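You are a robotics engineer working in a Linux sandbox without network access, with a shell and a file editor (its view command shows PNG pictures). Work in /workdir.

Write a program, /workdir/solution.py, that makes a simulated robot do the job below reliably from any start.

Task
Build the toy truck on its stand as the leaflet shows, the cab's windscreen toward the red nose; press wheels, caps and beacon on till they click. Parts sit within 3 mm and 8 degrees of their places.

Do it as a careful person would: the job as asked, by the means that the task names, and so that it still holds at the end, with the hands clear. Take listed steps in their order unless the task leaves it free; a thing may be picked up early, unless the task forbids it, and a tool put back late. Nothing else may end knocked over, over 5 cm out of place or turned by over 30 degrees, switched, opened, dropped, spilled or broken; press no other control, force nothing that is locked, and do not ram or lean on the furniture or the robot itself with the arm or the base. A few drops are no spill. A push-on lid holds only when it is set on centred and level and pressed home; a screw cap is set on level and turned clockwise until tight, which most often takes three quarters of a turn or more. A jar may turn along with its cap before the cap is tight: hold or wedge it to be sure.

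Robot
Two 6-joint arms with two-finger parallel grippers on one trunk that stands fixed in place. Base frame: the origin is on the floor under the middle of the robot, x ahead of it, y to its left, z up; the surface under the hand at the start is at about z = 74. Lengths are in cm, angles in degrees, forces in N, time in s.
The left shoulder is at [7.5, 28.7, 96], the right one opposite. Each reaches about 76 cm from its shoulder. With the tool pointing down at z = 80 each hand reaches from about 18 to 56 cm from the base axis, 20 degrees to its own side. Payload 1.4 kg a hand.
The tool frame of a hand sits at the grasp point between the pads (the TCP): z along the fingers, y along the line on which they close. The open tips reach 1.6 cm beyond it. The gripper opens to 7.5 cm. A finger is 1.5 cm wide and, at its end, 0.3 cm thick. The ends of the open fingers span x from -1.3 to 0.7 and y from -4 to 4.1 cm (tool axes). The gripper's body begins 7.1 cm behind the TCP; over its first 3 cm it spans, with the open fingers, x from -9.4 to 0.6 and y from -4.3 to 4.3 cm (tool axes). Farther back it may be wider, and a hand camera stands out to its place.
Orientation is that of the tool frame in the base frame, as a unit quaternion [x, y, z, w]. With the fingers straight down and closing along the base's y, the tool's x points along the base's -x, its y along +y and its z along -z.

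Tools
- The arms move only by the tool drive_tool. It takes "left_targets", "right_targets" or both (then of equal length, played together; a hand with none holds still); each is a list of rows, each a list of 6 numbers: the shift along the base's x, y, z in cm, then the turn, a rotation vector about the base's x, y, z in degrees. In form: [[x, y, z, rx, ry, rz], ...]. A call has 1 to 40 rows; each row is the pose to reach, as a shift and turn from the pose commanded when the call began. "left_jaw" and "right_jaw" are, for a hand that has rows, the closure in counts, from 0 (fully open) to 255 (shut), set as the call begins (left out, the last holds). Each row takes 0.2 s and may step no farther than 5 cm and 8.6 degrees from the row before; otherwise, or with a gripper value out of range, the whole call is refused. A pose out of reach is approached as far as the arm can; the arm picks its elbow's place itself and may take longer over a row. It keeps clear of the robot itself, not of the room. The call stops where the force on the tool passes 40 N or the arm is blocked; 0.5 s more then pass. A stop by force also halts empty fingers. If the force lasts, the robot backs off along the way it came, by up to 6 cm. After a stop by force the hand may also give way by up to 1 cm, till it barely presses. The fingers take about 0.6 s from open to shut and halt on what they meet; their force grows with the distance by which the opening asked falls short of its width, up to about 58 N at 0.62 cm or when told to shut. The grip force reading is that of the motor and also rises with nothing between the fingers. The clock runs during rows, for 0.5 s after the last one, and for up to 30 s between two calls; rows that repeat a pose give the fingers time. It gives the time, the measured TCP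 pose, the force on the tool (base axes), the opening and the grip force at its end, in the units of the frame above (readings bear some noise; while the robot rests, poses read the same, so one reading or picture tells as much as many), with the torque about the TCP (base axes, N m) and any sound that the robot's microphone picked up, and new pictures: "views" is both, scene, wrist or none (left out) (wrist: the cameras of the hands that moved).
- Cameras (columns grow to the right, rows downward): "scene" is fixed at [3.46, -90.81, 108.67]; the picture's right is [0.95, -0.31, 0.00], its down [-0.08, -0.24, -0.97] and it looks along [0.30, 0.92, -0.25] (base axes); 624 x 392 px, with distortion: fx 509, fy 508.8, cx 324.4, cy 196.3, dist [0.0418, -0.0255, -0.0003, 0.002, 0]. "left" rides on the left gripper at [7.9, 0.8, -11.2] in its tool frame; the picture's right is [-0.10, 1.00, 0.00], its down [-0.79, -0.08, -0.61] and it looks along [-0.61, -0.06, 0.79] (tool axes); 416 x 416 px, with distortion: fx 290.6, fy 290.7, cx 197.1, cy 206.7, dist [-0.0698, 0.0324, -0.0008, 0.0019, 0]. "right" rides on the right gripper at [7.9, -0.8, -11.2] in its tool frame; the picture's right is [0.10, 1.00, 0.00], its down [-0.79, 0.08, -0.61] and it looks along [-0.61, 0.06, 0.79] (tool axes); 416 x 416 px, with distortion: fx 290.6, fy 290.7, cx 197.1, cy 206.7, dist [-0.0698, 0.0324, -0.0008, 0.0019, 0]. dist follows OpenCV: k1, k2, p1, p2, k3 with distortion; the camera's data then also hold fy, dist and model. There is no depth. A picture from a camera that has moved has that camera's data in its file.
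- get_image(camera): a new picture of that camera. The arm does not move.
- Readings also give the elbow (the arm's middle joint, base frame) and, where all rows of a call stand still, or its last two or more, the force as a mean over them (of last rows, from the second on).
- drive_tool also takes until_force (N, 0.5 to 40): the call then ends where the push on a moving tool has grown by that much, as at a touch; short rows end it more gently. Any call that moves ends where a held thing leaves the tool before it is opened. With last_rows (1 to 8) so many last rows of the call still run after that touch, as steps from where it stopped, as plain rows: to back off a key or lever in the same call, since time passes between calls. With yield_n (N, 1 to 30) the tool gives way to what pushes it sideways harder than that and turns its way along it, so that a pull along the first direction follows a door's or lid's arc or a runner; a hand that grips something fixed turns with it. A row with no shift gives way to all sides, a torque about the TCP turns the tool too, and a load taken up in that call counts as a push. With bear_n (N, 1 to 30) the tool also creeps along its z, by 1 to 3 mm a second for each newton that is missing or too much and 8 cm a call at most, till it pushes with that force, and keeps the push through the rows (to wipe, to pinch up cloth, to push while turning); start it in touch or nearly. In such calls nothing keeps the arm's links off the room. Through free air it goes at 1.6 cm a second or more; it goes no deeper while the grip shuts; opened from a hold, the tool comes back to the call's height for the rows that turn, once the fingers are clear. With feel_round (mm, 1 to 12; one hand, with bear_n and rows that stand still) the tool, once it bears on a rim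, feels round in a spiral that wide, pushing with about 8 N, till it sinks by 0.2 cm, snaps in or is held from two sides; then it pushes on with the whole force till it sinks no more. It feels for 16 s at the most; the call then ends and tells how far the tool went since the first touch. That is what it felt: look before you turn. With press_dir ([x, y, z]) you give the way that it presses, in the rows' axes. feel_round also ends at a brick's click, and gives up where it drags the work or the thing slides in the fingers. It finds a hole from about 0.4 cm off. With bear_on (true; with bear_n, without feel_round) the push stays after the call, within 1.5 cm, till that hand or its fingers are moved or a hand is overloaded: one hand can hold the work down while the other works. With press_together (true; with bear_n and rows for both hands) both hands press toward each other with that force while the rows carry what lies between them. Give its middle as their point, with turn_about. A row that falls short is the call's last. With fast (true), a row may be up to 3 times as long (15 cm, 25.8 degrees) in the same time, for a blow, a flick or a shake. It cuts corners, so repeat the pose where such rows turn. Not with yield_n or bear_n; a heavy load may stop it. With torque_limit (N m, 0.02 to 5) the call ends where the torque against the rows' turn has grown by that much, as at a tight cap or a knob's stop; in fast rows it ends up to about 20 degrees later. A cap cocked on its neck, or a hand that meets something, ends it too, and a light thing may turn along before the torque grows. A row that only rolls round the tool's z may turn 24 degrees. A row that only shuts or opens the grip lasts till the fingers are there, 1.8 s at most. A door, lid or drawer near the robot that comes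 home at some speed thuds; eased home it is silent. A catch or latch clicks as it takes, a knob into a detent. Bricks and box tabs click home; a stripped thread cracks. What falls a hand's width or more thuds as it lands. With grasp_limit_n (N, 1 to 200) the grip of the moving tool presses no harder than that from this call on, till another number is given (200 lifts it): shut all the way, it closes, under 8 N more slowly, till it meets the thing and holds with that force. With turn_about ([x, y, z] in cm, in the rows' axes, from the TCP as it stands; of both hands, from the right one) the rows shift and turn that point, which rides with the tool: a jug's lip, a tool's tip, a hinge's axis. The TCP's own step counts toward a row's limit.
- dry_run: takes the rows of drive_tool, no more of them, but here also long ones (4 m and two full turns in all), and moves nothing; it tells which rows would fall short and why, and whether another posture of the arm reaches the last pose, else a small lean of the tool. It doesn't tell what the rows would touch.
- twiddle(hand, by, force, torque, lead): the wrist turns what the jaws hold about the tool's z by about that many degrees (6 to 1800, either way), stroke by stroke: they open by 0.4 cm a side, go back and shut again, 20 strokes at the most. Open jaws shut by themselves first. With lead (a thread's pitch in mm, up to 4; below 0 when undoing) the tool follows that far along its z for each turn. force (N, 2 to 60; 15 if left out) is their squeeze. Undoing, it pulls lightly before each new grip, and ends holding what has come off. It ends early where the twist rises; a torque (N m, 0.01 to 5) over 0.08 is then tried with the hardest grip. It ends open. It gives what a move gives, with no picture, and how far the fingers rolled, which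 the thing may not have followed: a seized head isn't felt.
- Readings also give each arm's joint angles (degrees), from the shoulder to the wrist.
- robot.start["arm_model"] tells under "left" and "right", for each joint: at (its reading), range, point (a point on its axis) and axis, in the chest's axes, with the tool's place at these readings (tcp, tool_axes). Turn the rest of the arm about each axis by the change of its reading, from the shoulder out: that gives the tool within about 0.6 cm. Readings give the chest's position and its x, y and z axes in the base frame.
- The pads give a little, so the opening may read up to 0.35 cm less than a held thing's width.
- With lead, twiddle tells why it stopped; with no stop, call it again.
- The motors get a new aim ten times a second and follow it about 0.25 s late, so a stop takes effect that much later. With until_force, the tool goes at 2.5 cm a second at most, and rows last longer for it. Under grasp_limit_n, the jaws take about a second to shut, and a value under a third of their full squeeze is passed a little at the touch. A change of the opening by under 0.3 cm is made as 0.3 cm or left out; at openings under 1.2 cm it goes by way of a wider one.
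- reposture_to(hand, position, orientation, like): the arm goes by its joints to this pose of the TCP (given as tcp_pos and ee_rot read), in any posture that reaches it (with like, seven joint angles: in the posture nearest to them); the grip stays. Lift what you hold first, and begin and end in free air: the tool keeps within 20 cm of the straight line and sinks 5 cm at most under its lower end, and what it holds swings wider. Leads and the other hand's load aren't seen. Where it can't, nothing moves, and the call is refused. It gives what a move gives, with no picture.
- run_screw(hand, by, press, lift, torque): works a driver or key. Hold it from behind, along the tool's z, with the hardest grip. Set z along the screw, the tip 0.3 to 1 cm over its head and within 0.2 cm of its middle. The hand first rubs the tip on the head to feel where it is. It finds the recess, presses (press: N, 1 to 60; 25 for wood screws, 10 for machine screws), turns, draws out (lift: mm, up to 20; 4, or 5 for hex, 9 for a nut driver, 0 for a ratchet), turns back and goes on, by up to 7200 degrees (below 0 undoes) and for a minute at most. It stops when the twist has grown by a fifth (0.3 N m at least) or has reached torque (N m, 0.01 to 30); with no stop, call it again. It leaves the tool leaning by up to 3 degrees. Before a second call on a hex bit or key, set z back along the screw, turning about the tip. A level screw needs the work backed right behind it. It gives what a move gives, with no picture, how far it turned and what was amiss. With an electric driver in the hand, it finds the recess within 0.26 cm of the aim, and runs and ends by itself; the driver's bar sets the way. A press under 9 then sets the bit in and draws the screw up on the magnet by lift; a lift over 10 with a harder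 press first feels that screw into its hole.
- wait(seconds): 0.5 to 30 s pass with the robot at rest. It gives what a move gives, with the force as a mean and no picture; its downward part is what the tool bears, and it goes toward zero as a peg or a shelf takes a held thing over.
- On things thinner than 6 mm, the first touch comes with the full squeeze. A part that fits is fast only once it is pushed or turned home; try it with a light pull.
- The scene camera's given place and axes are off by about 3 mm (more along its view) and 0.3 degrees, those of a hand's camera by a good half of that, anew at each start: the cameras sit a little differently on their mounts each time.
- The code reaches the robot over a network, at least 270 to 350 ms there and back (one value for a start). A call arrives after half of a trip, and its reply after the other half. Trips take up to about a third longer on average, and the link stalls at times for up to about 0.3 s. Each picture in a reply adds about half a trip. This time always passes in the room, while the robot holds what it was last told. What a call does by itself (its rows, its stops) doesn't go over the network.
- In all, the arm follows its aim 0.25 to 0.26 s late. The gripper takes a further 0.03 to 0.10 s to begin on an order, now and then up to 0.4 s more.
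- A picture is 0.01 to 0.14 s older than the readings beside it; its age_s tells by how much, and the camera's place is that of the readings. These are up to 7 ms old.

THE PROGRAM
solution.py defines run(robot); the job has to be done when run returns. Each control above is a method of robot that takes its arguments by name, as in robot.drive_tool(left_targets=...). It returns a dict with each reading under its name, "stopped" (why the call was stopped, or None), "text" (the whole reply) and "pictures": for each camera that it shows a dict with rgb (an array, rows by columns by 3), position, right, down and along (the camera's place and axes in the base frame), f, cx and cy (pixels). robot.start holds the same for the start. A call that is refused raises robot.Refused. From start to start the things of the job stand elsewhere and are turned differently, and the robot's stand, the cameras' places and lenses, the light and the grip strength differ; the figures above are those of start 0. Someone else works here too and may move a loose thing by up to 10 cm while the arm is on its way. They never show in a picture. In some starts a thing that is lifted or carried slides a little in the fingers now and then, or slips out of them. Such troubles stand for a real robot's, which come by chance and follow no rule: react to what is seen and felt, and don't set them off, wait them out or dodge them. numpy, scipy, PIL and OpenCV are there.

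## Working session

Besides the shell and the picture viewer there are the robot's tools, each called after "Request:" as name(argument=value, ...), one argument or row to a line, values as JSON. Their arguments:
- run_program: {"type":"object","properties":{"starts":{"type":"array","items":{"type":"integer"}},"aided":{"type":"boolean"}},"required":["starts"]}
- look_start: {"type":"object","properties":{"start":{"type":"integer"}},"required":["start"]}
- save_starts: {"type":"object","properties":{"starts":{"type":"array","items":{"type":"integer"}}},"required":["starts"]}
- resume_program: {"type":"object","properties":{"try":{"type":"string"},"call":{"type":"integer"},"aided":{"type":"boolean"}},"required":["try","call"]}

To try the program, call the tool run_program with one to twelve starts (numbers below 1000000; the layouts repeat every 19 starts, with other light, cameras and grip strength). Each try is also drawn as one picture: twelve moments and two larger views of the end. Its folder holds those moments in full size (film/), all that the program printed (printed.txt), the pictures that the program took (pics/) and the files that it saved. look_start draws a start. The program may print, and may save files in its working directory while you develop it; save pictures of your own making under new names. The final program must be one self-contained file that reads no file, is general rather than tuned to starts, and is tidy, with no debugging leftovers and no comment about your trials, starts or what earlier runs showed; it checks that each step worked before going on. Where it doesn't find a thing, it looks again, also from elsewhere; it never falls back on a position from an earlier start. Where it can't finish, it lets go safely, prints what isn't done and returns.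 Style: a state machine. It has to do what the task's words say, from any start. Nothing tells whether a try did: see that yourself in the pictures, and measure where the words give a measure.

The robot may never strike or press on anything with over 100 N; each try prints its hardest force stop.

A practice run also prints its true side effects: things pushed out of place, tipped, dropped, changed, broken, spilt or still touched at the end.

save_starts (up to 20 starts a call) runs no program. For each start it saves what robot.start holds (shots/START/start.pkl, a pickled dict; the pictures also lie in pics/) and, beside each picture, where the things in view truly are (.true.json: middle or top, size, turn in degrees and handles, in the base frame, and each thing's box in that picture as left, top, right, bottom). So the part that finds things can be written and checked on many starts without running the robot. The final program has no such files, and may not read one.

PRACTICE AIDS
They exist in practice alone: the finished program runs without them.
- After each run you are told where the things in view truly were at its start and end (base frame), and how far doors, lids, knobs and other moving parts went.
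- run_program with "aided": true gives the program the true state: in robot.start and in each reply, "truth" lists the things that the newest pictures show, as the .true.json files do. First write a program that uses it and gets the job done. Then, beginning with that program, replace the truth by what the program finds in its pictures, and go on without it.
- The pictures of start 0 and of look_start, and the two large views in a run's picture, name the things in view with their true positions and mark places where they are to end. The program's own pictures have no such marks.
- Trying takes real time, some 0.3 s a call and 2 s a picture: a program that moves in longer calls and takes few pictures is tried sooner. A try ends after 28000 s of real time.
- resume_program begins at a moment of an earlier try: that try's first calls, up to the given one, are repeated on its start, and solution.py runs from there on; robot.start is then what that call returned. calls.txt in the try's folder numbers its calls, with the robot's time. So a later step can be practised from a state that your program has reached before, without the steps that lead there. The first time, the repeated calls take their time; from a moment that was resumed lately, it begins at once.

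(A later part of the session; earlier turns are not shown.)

View /workdir/runs/039_start308/film.png

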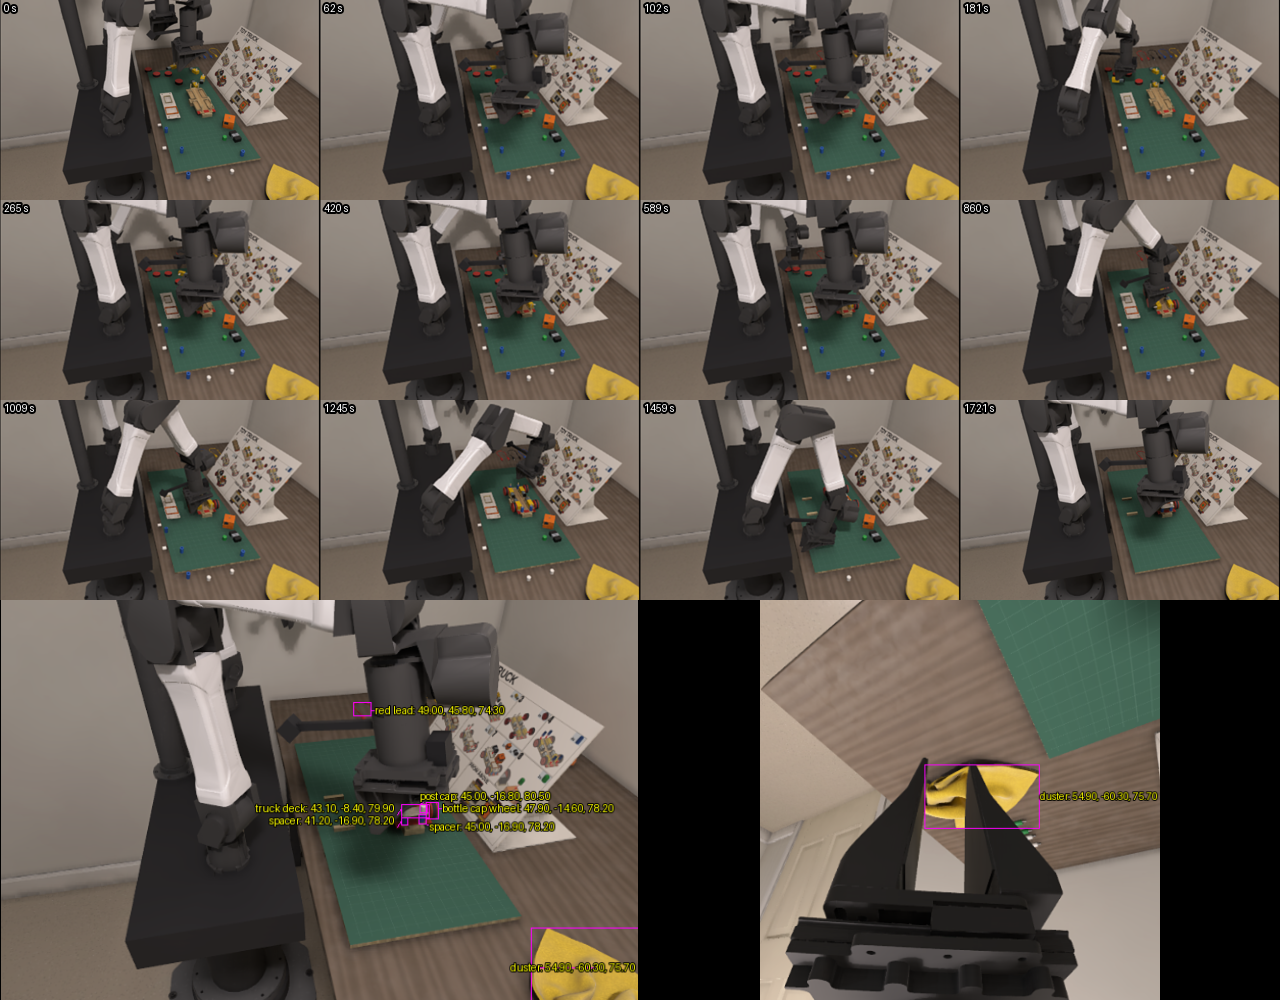

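View /workdir/v/m_300.png

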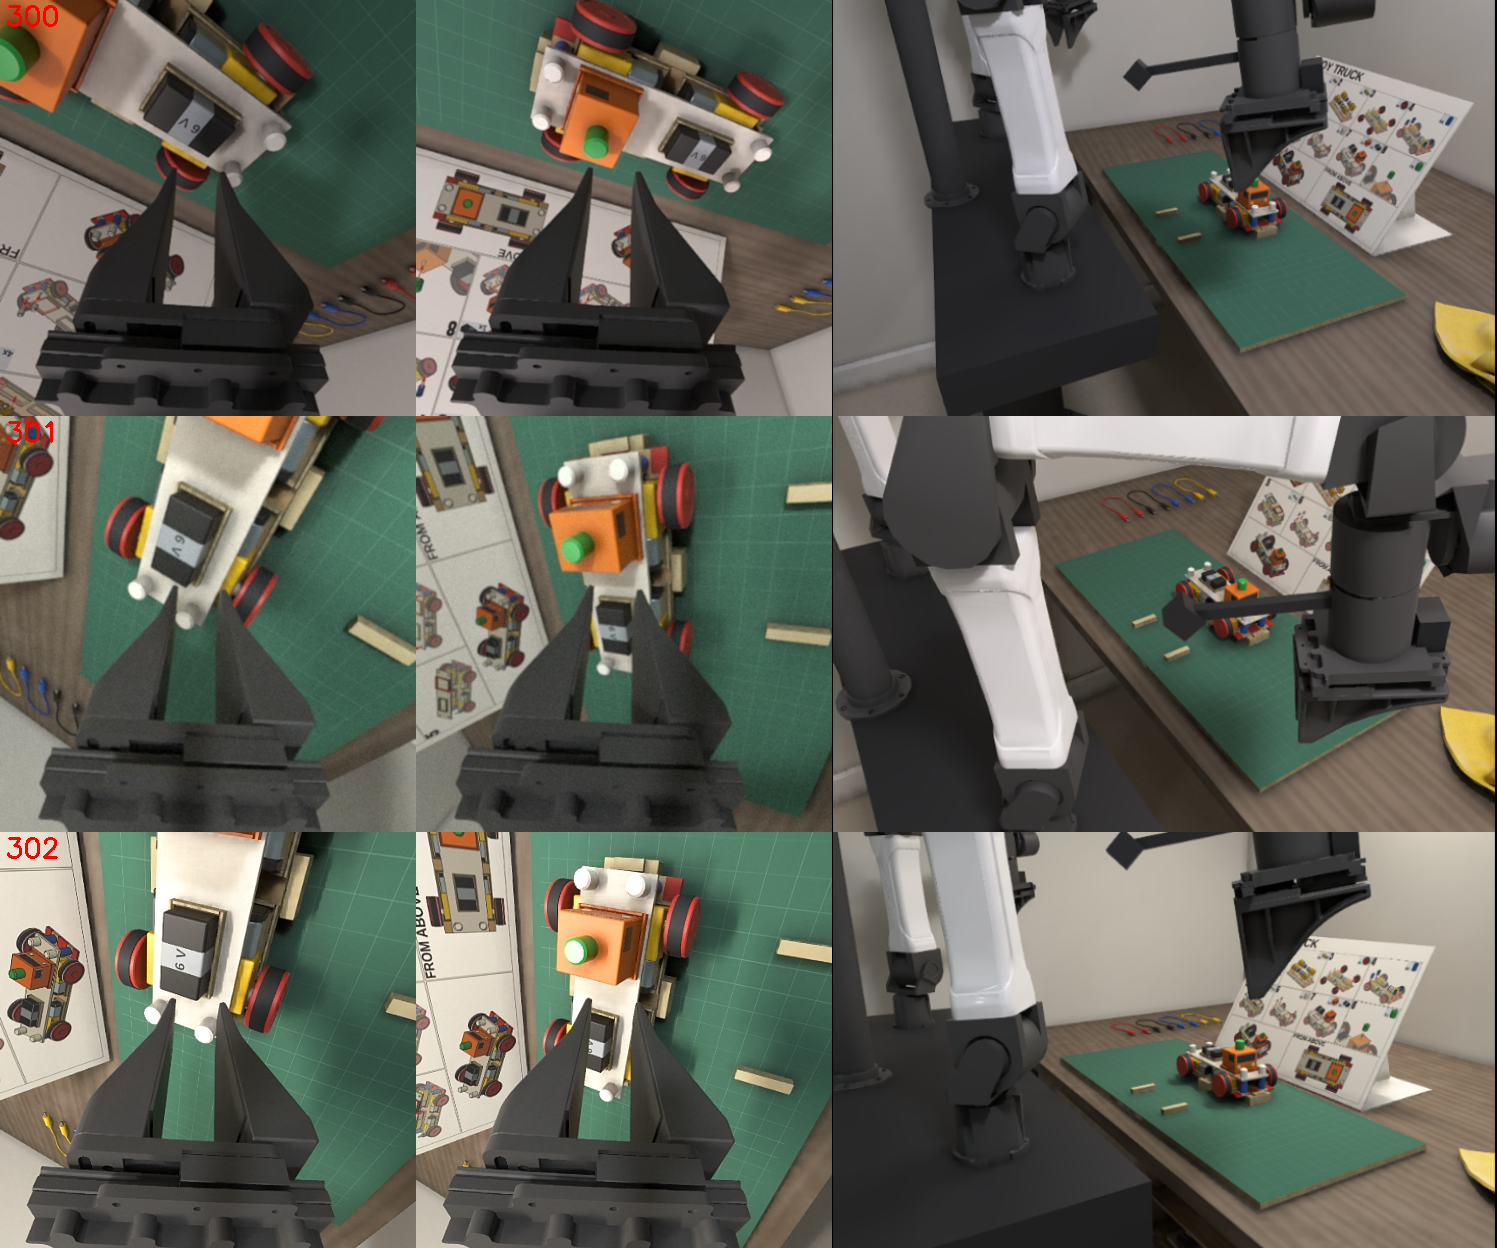

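View /workdir/v/m_303.png

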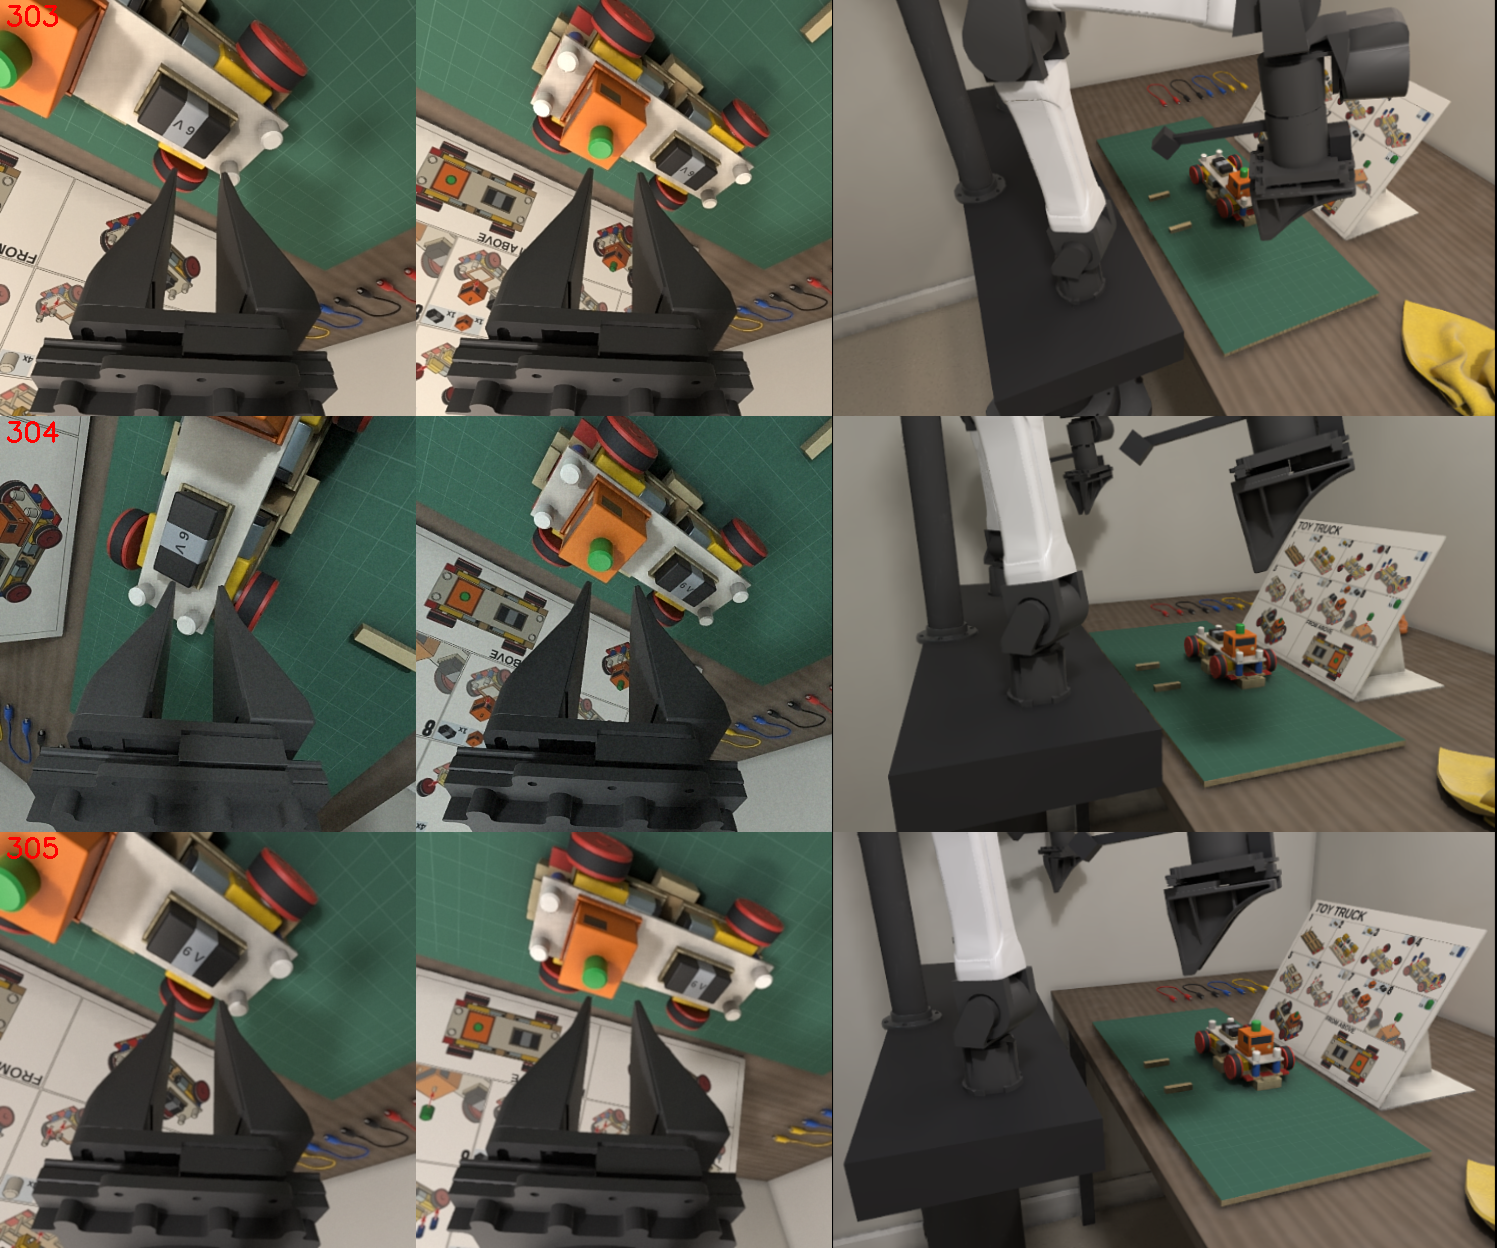

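View /workdir/v/m_306.png

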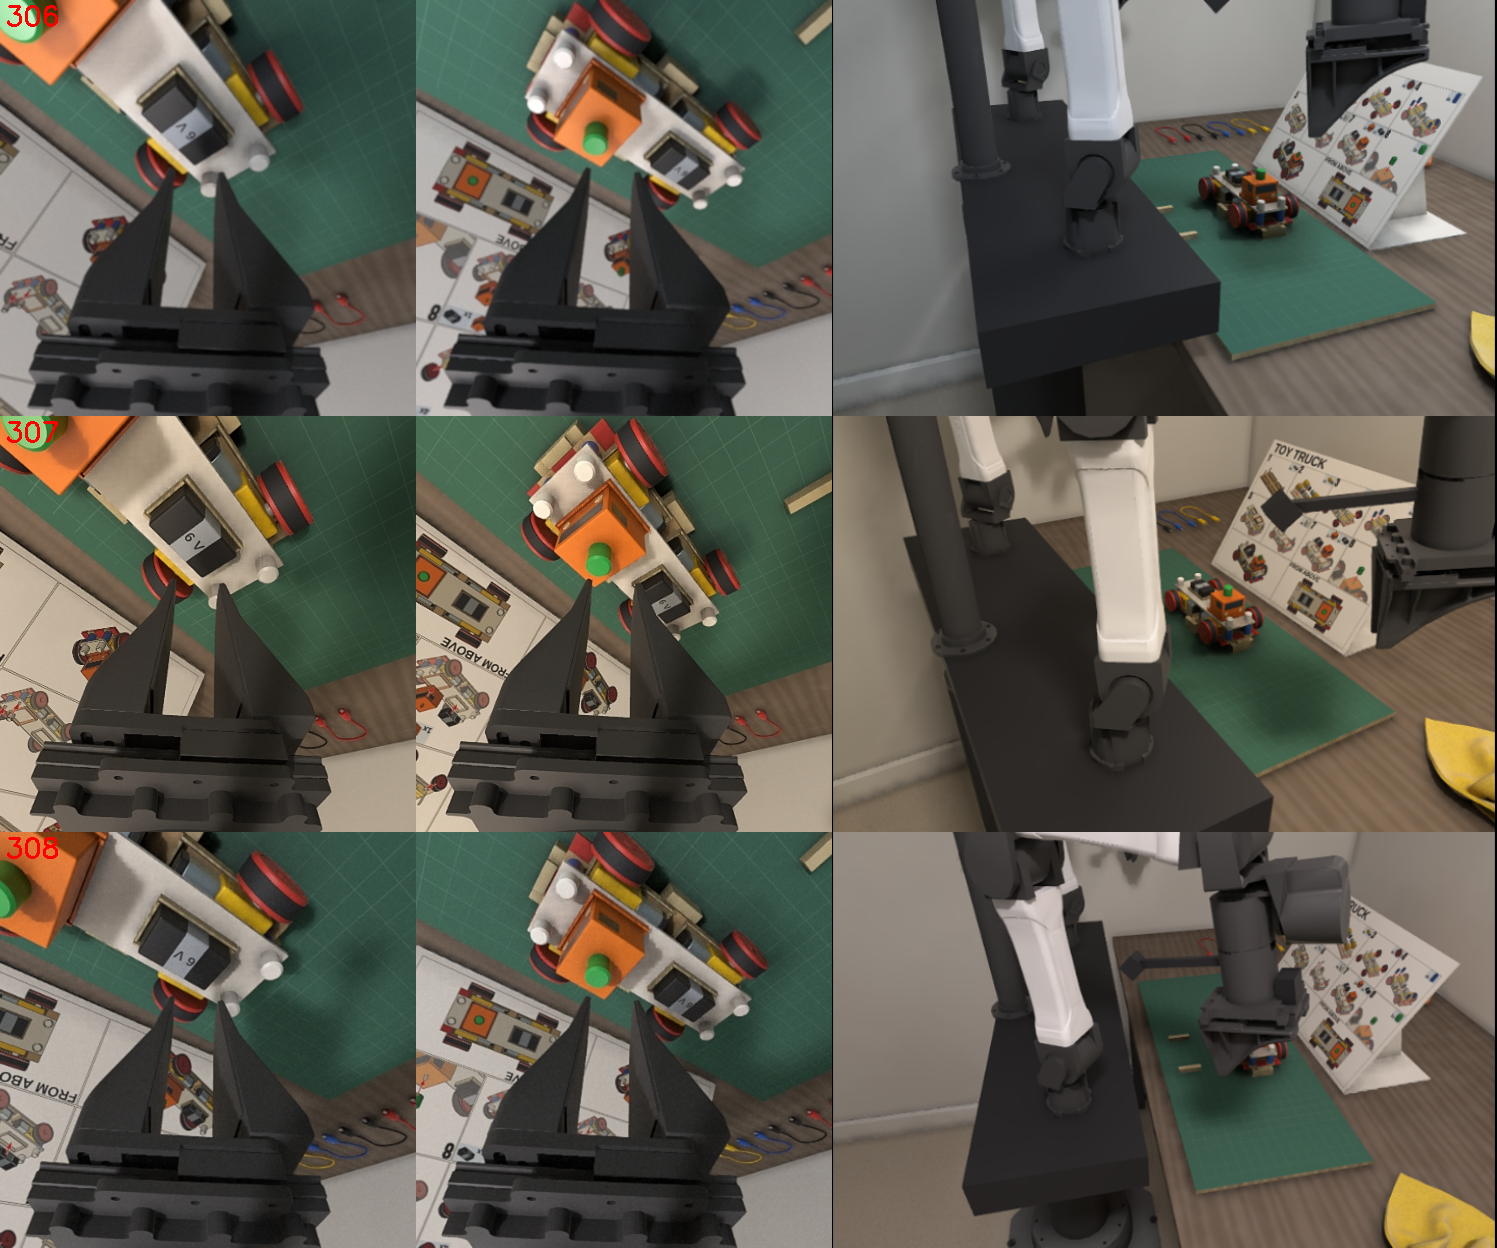

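View /workdir/v/m_309.png

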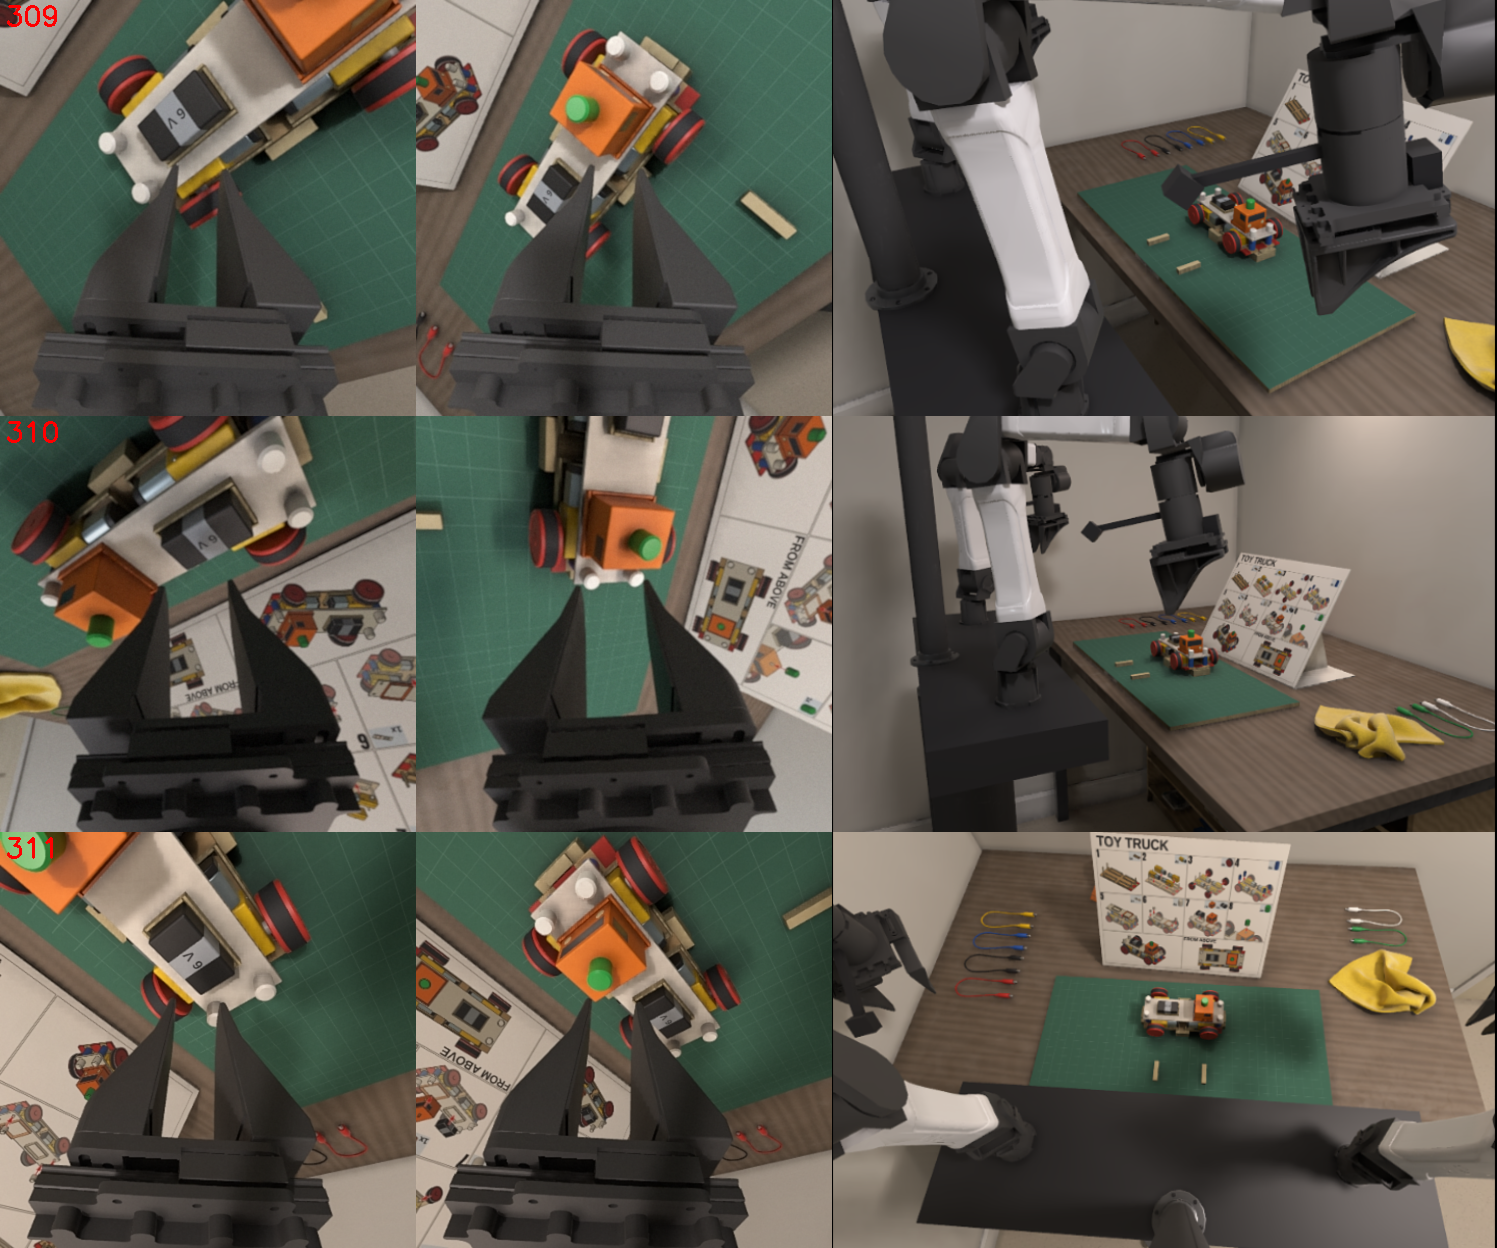

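```bash
cd /workdir && head -5 runs/039_start310/calls.txt | cut -c1-300; for s in 300 301 302 303 304 305 306 307 308 309 310 311; do echo "$s clicks: $(grep -ci click runs/039_start$s/calls.txt) thud: $(grep -ci thud runs/039_start$s/calls.txt)"; done; grep -n "click" solution.py | cut -c1-170; cmp solution.py runs/039_start310/solution.py && echo same
```

```text
1 2.8 s drive_tool
2 7.1 s drive_tool
3 12.4 s drive_tool
4 19.0 s drive_tool
5 26.0 s drive_tool
300 clicks: 0 thud: 0
301 clicks: 0 thud: 0
302 clicks: 0 thud: 0
303 clicks: 0 thud: 0
304 clicks: 0 thud: 0
305 clicks: 0 thud: 0
306 clicks: 0 thud: 0
307 clicks: 0 thud: 0
308 clicks: 0 thud: 0
309 clicks: 0 thud: 0
310 clicks: 0 thud: 0
311 clicks: 0 thud: 0
2071:        self.load, self.lead, self.clicks = None, np.zeros(6), 0
2169:        self.clicks += any(sound in str(reading.get('heard')) for sound in ('snap', 'click'))
2637:        self.thing, self.done, self.clicked, self.presses = None, False, False, 0
2665:        loose = self.push_fit and not self.clicked
2758:        self.failures = self.sweeps = self.clicks = self.follows = self.nudges = 0
2887:        """Takes a seat to be empty again, and so the seats on its part, but for those whose parts have clicked on."""
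2889:            if other.base is seat and other.thing and not other.clicked:
2939:        seat.thing.fitted, seat.clicked, seat.presses = True, False, 0
3193:        self.clicks = hand.clicks
3200:                    if hand.clicks == self.clicks and self.failures < 2:
3201:                        raise Setback('the %s did not click' % self.thing)
3211:        seat.clicked, seat.presses = self.hand.clicks > self.clicks, 0
3213:        short = seat.short if seat.push_fit and not seat.clicked else 0
3214:        self.let_go(seat.base.thing, spread(0.04, 1) if seat.clicked else spread(0.1, 3), seat.pose(short) @ self.spin)
3218:        """Makes sure by sight that the part sits in its seat; a push fit has to have clicked, or be seen to be home."""
3220:        sits, unheard = self.sits(seat), seat.push_fit and not seat.clicked
3223:            if seat.clicked and seat.base.base and self.sits(seat.base) is False:
3259:        self.clicks = hand.clicks
3273:        self.clicks = hand.clicks
3279:        """Pushes down at a point of the hand, and then harder, till there is a click."""
3281:            if self.hand.clicks == self.clicks:
3285:        seat, clicked = self.seat, self.hand.clicks > self.clicks
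3286:        seat.clicked, seat.presses = clicked, seat.presses + 1
3288:        if clicked:
3291:        if not clicked:
3292:            raise Setback('the %s did not click' % self.thing)
same
```

```bash
cd /workdir && sed -n 2630,2672p solution.py; sed -n 3180,3361p solution.py
```

```text
    }

    def __init__(self, scene, kind, base, frame):
        self.scene, self.kind, self.base, self.frame = scene, kind, base, frame
        self.stroke, self.stages, self.short = self.WAYS[kind]
        self.push_fit, self.lift = kind in HOLLOW, 2.6 if kind is WHEEL else 1.5
        self.leans = np.array([0, -5, 5, -9, 9, -13, 13] if kind is MOTOR else [0]) * DEG
        self.thing, self.done, self.clicked, self.presses = None, False, False, 0

    @property
    def inward(self):
        return -self.scene.frame(self.base.thing)[:3, 2]

    def pose(self, short=0.0, lean=0.0):
        """The part's pose this far short of home; a motor may lean in its cradle, on one long edge."""
        frame = self.scene.frame(self.base.thing) @ self.frame
        frame = about(frame[:3, 3] + 0.8 * self.inward, turn(frame[:3, 0], lean)) @ frame
        return shifted(frame, -(short + 0.9 * abs(lean)) * self.inward)

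    def way_in(self):
        mouth = -(self.stroke - self.short + 1.0) * self.inward
        return [np.zeros(3), mouth, mouth + self.lift * EZ]

    def left(self, frame):
        """How far a part at this pose is short of home."""
        return (self.pose()[:3, 3] - frame[:3, 3]) @ self.inward

    def holds(self, frame):
        """Whether a part at this pose is in the seat, if not yet pressed home."""
        home = self.pose()
        aside = np.linalg.norm(np.cross(frame[:3, 3] - home[:3, 3], self.inward))
        if self.kind.spun:
            tilt = np.arcsin(min(np.linalg.norm(np.cross(frame[:3, 2], home[:3, 2])), 1))
        else:
            tilt = min(np.linalg.norm(twist_between(alike, home)[3:]) for alike in lookalikes(self.kind, frame))
        loose = self.push_fit and not self.clicked
        return (aside < (0.4 if loose else 0.27) and self.left(frame) < (0.65 if loose else 0.22)
                and tilt < (15 if loose else 9 if self.kind.spun else 5) * DEG)


def leaflet_steps(scene):
    """The seats on the truck, step by step as the leaflet has them; the wheels on the far side come first."""
    stand = Seat(scene, CHASSIS, None, None)
            if left > limit or aside > 0.4 or self.slipped_out():
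                return False
        return True

    def allow_touch(self):
        """Allows for the light things of the truck to give way to a touch."""
        self.scene.jostle(0.5)
        if self.seat.kind is WHEEL:
            self.scene.belief.loosen(self.seat.base.thing, spread([0.03, 0.07, 0.02], [2.5, 0.2, 0.7]))

    def insert(self):
        """Lines the part up and slides it in; where it is held up, it backs off and tries a little aside."""
        hand, seat = self.hand, self.seat
        self.clicks = hand.clicks
        for peck in self.PECKS:
            offset = self.scene.frame(seat.base.thing)[:3, :2] @ peck * 0.08
            self.line_up(offset)
            if self.slides_in(offset):
                if seat.kind in (CAP, BEACON):
                    self.push_home(self.before(0.1, offset), hand.grip[:3, 3])
                    if hand.clicks == self.clicks and self.failures < 2:
                        raise Setback('the %s did not click' % self.thing)
                return self.release
            hand.advance(self.before(seat.stroke + 0.6, offset), 0.5)
            self.allow_touch()
            self.allow_slip()
        raise Setback('the %s does not go in' % self.thing)

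    def release(self):
        seat, thing = self.seat, self.thing
        seat.thing, thing.fitted = thing, True
        seat.clicked, seat.presses = self.hand.clicks > self.clicks, 0
        self.allow_touch()
        short = seat.short if seat.push_fit and not seat.clicked else 0
        self.let_go(seat.base.thing, spread(0.04, 1) if seat.clicked else spread(0.1, 3), seat.pose(short) @ self.spin)
        return self.check

    def check(self):
        """Makes sure by sight that the part sits in its seat; a push fit has to have clicked, or be seen to be home."""
        seat = self.seat
        sits, unheard = self.sits(seat), seat.push_fit and not seat.clicked
        home = sits and seat.left(self.scene.frame(seat.thing)) < 0.1
        if sits is False or unheard and not home and seat.presses > (3 if sits else 1):
            if seat.clicked and seat.base.base and self.sits(seat.base) is False:
                seat = seat.base
            self.vacate(seat)
            raise Setback('the %s does not sit in its place' % seat.kind)
        self.thing = seat.thing
        self.watch_base()
        if unheard and (seat.presses < 2 or not home):
            return self.squeeze if seat.kind is WHEEL else self.press
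        if seat.kind is DECK:
            self.scene.lead = seat.thing
        if seat.kind is CAB:
            self.scene.belief.put(seat.thing, seat.frame, spread([0.06, 0.06, 0.02], [0.3, 0.3, 1.5]), seat.base.thing)
        seat.done, self.failures, self.sweeps, self.mishap = True, 0, 0, False
        return self.choose

    # ------------------------------------------------------------ pressing home

    def come_down(self, poses, opening, base, without=()):
        """Brings a hand to just above the best of these poses on a base, and gives that pose as it is last seen."""
        scene = self.scene
        name, tool = best_pose(scene, poses, opening, without, self.hand.name, min(0.08 * self.failures, 0.3))
        local, up = inverse(scene.frame(base)) @ tool, upward(tool) if opening else EZ
        hand = self.use(name)
        hand.hover(shifted(tool, 3 * up), look=True, opening=opening)
        if base is not scene.stand:
            self.watch_base()
        hand.take_slack(-up)
        hand.approach(shifted(scene.frame(base) @ local, 1.2 * up), -up, 1.8, look=True)
        return scene.frame(base) @ local

    def squeeze(self):
        """Presses a wheel onto its axle between the fingers, so that nothing pushes on the truck."""
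        seat = self.seat
        tool = self.come_down(squeezing_poses(seat), 5.2, seat.base.thing, [seat.thing, seat.base.thing])
        hand = self.hand
        hand.approach(tool, -upward(tool), 1.2)
        self.clicks = hand.clicks
        hand.shut()
        missing = hand.opening < 3.5
        hand.jaws(5.0)
        if missing:
            self.vacate(seat)
            raise Setback('the wheel is not on its axle')
        return self.pressed()

    def press(self):
        """Presses a cap or the beacon down with the shut fingertips."""
        tool = self.come_down(pressing_poses(self.seat), 0, self.seat.base.thing, [self.seat.thing])
        hand = self.hand
        hand.approach(shifted(tool, 0.4 * EZ), -EZ, 0.8)
        self.clicks = hand.clicks
        hand.advance(tool)
        self.push_home(shifted(tool, -0.1 * EZ), FINGERTIPS)
        return self.pressed()

    def push_home(self, tool, point):
        """Pushes down at a point of the hand, and then harder, till there is a click."""
        for force in (18, 28):
            if self.hand.clicks == self.clicks:
                self.hand.push(tool, point, -force * EZ)

    def pressed(self):
        seat, clicked = self.seat, self.hand.clicks > self.clicks
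        seat.clicked, seat.presses = clicked, seat.presses + 1
        self.allow_touch()
        if clicked:
            self.scene.belief.put(seat.thing, seat.frame, spread(0.04, 1), seat.base.thing)
        self.lift_off(seat.thing)
        if not clicked:
            raise Setback('the %s did not click' % self.thing)
        return self.check

    # ------------------------------------------------------------ setbacks and the end

    def recover(self):
        """Backs off, and gets the hand empty: a held part goes back to where it was taken."""
        hand, scene = self.hand, self.scene
        if scene.lead and np.linalg.norm(hand.tool[:2, 3] - scene.frame(scene.lead)[:2, 3]) < 16:
            self.mishap = True
        if hand.load and self.slipped_out():
            scene.forget(hand.load)
            hand.load = None
        if hand.tool[2, 3] < CRUISE + 4:
            hand.rise(2.8)
        if not hand.load:
            return self.choose if self.steps else self.find_chassis
        self.thing.troubles += 1
        self.move.target = shifted(self.move.source, 0.1 * EZ)
        return self.put_down

    def nudge(self):
        """Pushes the truck, where it has ridden up on a block of its stand, back till it drops between the blocks."""
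        scene, edge, self.nudges = self.scene, self.scene.ridden_up(), self.nudges + 1
        tool = self.come_down(nudging_poses(scene, edge), 0, scene.stand)
        hand, inward = self.hand, -scene.frame(scene.stand)[:3, :3] @ unit(edge)
        hand.approach(tool, -EZ, 1.2)
        hand.take_slack(inward)
        hand.advance(shifted(tool, 1.2 * inward), 0.2)
        hand.push(shifted(tool, 1.2 * inward), FINGERTIPS, (1.5 + 0.5 * self.nudges) * inward)
        hand.advance(tool, 0.5)
        scene.belief.loosen(scene.chassis, spread([0.25, 0.25, 0.15], [2, 1, 2]))
        hand.rise(look=True)
        middle = scene.frame(scene.stand)[:3, 3]
        for azimuth in (-40, 40):
            self.glance(middle, 22, 55, self.bearing(middle) + azimuth, [])
        return self.choose

    def inspect(self):
        """Looks once more at the parts that merely rest in their places, which later work may have shifted."""
        self.thing = None
        for seat in sum(self.steps, []):
            if seat.kind in (BATTERY, CAB) and self.sits(seat) is False:
                self.vacate(seat)
                raise Setback('the %s has left its place' % seat.kind)
        return self.finish

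    def finish(self):
        """Takes the hands away, and tells what is not done."""
        for step in self.steps:
            if not all(seat.done for seat in step):
                print('Not done: %d of %d, %s.' % (sum(not seat.done for seat in step), len(step), step[0].kind))
        if not self.steps:
            print('Not done: the chassis was not found.')
        for hand in sorted(self.hands.values(), key=lambda hand: hand is not self.hand):
            with suppress(Exception):
                if hand.load:
                    hand.set_down()
            for _ in range(3):
                with suppress(Exception):
                    hand.park()
                    break
                with suppress(Exception):
                    hand.rise()
        return None


def run(robot):
    job = Job(robot)
    job.run(job.find_chassis)
```

```bash
cd /workdir && sed -n 1,45p solution.py; grep -n -i -E "trial|start [0-9]|earlier|debug|todo|fixme|tuned|batch|practice|aided|sleep|\.save|imwrite|imread|np\.load" solution.py | cut -c1-160; sed -n 2735,2790p solution.py
```

```text
"""Builds the toy truck on its stand, step by step as the leaflet shows.

The hand cameras follow every part by its edges, and a Kalman filter learns the arms' errors from what they see.
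Job, at the end of the file, is the state machine. Lengths are in cm and poses are 4 x 4 matrices; angles are in
radians, but for the plain numbers in tables, deviations and directions of sight, which are in degrees.
"""
from contextlib import suppress
from functools import lru_cache
from itertools import product

import cv2
import numpy as np
from scipy.spatial import ConvexHull, cKDTree
from scipy.spatial.transform import Rotation

# ---------------------------------------------------------------- geometry

DEG = np.pi / 180
EX, EY, EZ = np.eye(3)


def unit(v):
    v = np.asarray(v, float)
    return v / (np.linalg.norm(v, axis=-1, keepdims=True) + 1e-12)


def turn(axis, angle=1.0):
    """Rotation matrix of the rotation vector axis * angle."""
    return cv2.Rodrigues(np.asarray(axis, float) * angle)[0]


def rotvec(matrix):
    sine = np.array([matrix[2, 1] - matrix[1, 2], matrix[0, 2] - matrix[2, 0], matrix[1, 0] - matrix[0, 1]]) / 2
    size, cosine = np.sqrt(sine @ sine), (matrix[0, 0] + matrix[1, 1] + matrix[2, 2] - 1) / 2
    if cosine < -0.9:
        return Rotation.from_matrix(matrix).as_rotvec()
    return sine * np.arctan2(size, cosine) / max(size, 1e-12)


def pose(position=(0, 0, 0), rotation=None):
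    result = np.eye(4)
    result[:3, 3] = position
    if rotation is not None:
        result[:3, :3] = rotation
    return result
1532:        Unless flipped, it shows its orange frame. Random trials are rated, and the best are varied ever less.
1543:        trials = np.r_[pixel, MAT_LEVEL + 4, 180 * flipped, 0, 0] + scatter * chance.uniform(-1, 1, (6000, 6))
1545:            turns = Rotation.from_euler('xyz', trials[:, 3:], degrees=True).as_matrix()
1546:            places = view.on_level(trials[:, :2], trials[:, 2:3].clip(MAT_LEVEL + 0.5)) - turns @ DECK.anchor
1550:            trials = trials[best].repeat(60, axis=0) + spray * chance.normal(0, np.minimum(scatter, 50), (1800, 6))
1565:        fits, trials = [], list(product(guesses[:tries], (15,) if loose else (1.5, 15) if at_edge else (1.5,)))
1567:            trials += product(sorted(self.tipped_guesses(view, kind, pixel), key=patch.overlap)[-2:], (10,))
1568:        for guess, tilt in trials:
1720:    def relocate(self, view, thing, doubt, earlier=None):
1723:        A held thing has moved only downward, and if the new pose suits this view far better than an earlier one.
1733:        if fit.taken and earlier:
1734:            earlier.camera = view.camera
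1735:            trials = [Fit(thing.shape, frame, spread(0.01, 0.1), [shown], others, (1.2,))
1736:                      for shown in (view, earlier) for frame in (fit.frame, guess)]
1738:            fit.taken = (np.dot([1, -1, -1, 1], [trial.quality + trial.match for trial in trials]) > 0.5
2381:    BATCH = 3000
2393:            for first in range(0, len(pairs), self.BATCH):
2394:                self.guess(relief, self.opening(width), *pairs[first:first + self.BATCH].T)
                      for up in (0, 1.5, 3) for way in (EZ, upward(tool)))
            total += ramp(gap, 0.4, 0) + 3 * ramp(gap, 0.03, -0.2)
            if gap > 0.03 - brush and total < best[0]:
                best = total, room.hand, tool
    if not best[1]:
        raise Setback('no room to press the part home')
    return best[1:]

# ---------------------------------------------------------------- the job

class Job:
    """A state machine: each state is a method that gives the next one, and a setback leads to recover."""

    SURVEY = [(13, -15), (15, 3), (31, 6), (29, -14), (44, -13), (44, 5)]
    SEARCH = [(0, 0), (0, -9), (-7, 3), (7, 3), (-7, -3), (7, -3)]
    PECKS = [(0, 0), (0, 0), (0, -1), (0, 1), (1, 0), (-1, 0)]
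    PATIENCE = 12

    def __init__(self, robot):
        self.scene = Scene(robot.start)
        self.hands = {name: Hand(robot, self.scene, name) for name in SIDES}
        self.hand = self.hands['right']
        self.steps, self.tour, self.mishap = [], [], False
        self.failures = self.sweeps = self.clicks = self.follows = self.nudges = 0
        self.seats = self.seat = self.thing = self.move = self.spin = self.tilt = self.first_sight = None
        for hand in self.hands.values():
            hand.take(robot.start)
            self.scene.check_fingers(hand.view)

    def run(self, state):
        while state:
            try:
                state = state()
            except Exception as setback:  # a computation that fails is met like a step that fails
                print('Setback: %s.' % setback)
                self.failures += 1
                state = self.recover if self.failures < self.PATIENCE + 3 else self.finish

    # ------------------------------------------------------------ helpers

    def use(self, name):
        """Makes one hand the working one and parks the other."""
        for hand in self.hands.values():
            if hand.name != name:
                self.hand = hand
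                hand.park()
        self.hand = self.hands[name]
        return self.hand

    def nearer(self, point):
        """The hand to look at a point with: the working one, unless the point is far on the other side."""
        side = self.hand.side * (1 if self.hand.side * point[1] > -8 else -1)
        return self.use('left' if side > 0 else 'right')

    def wanted(self):
        """The kinds of which not all parts are known."""
```

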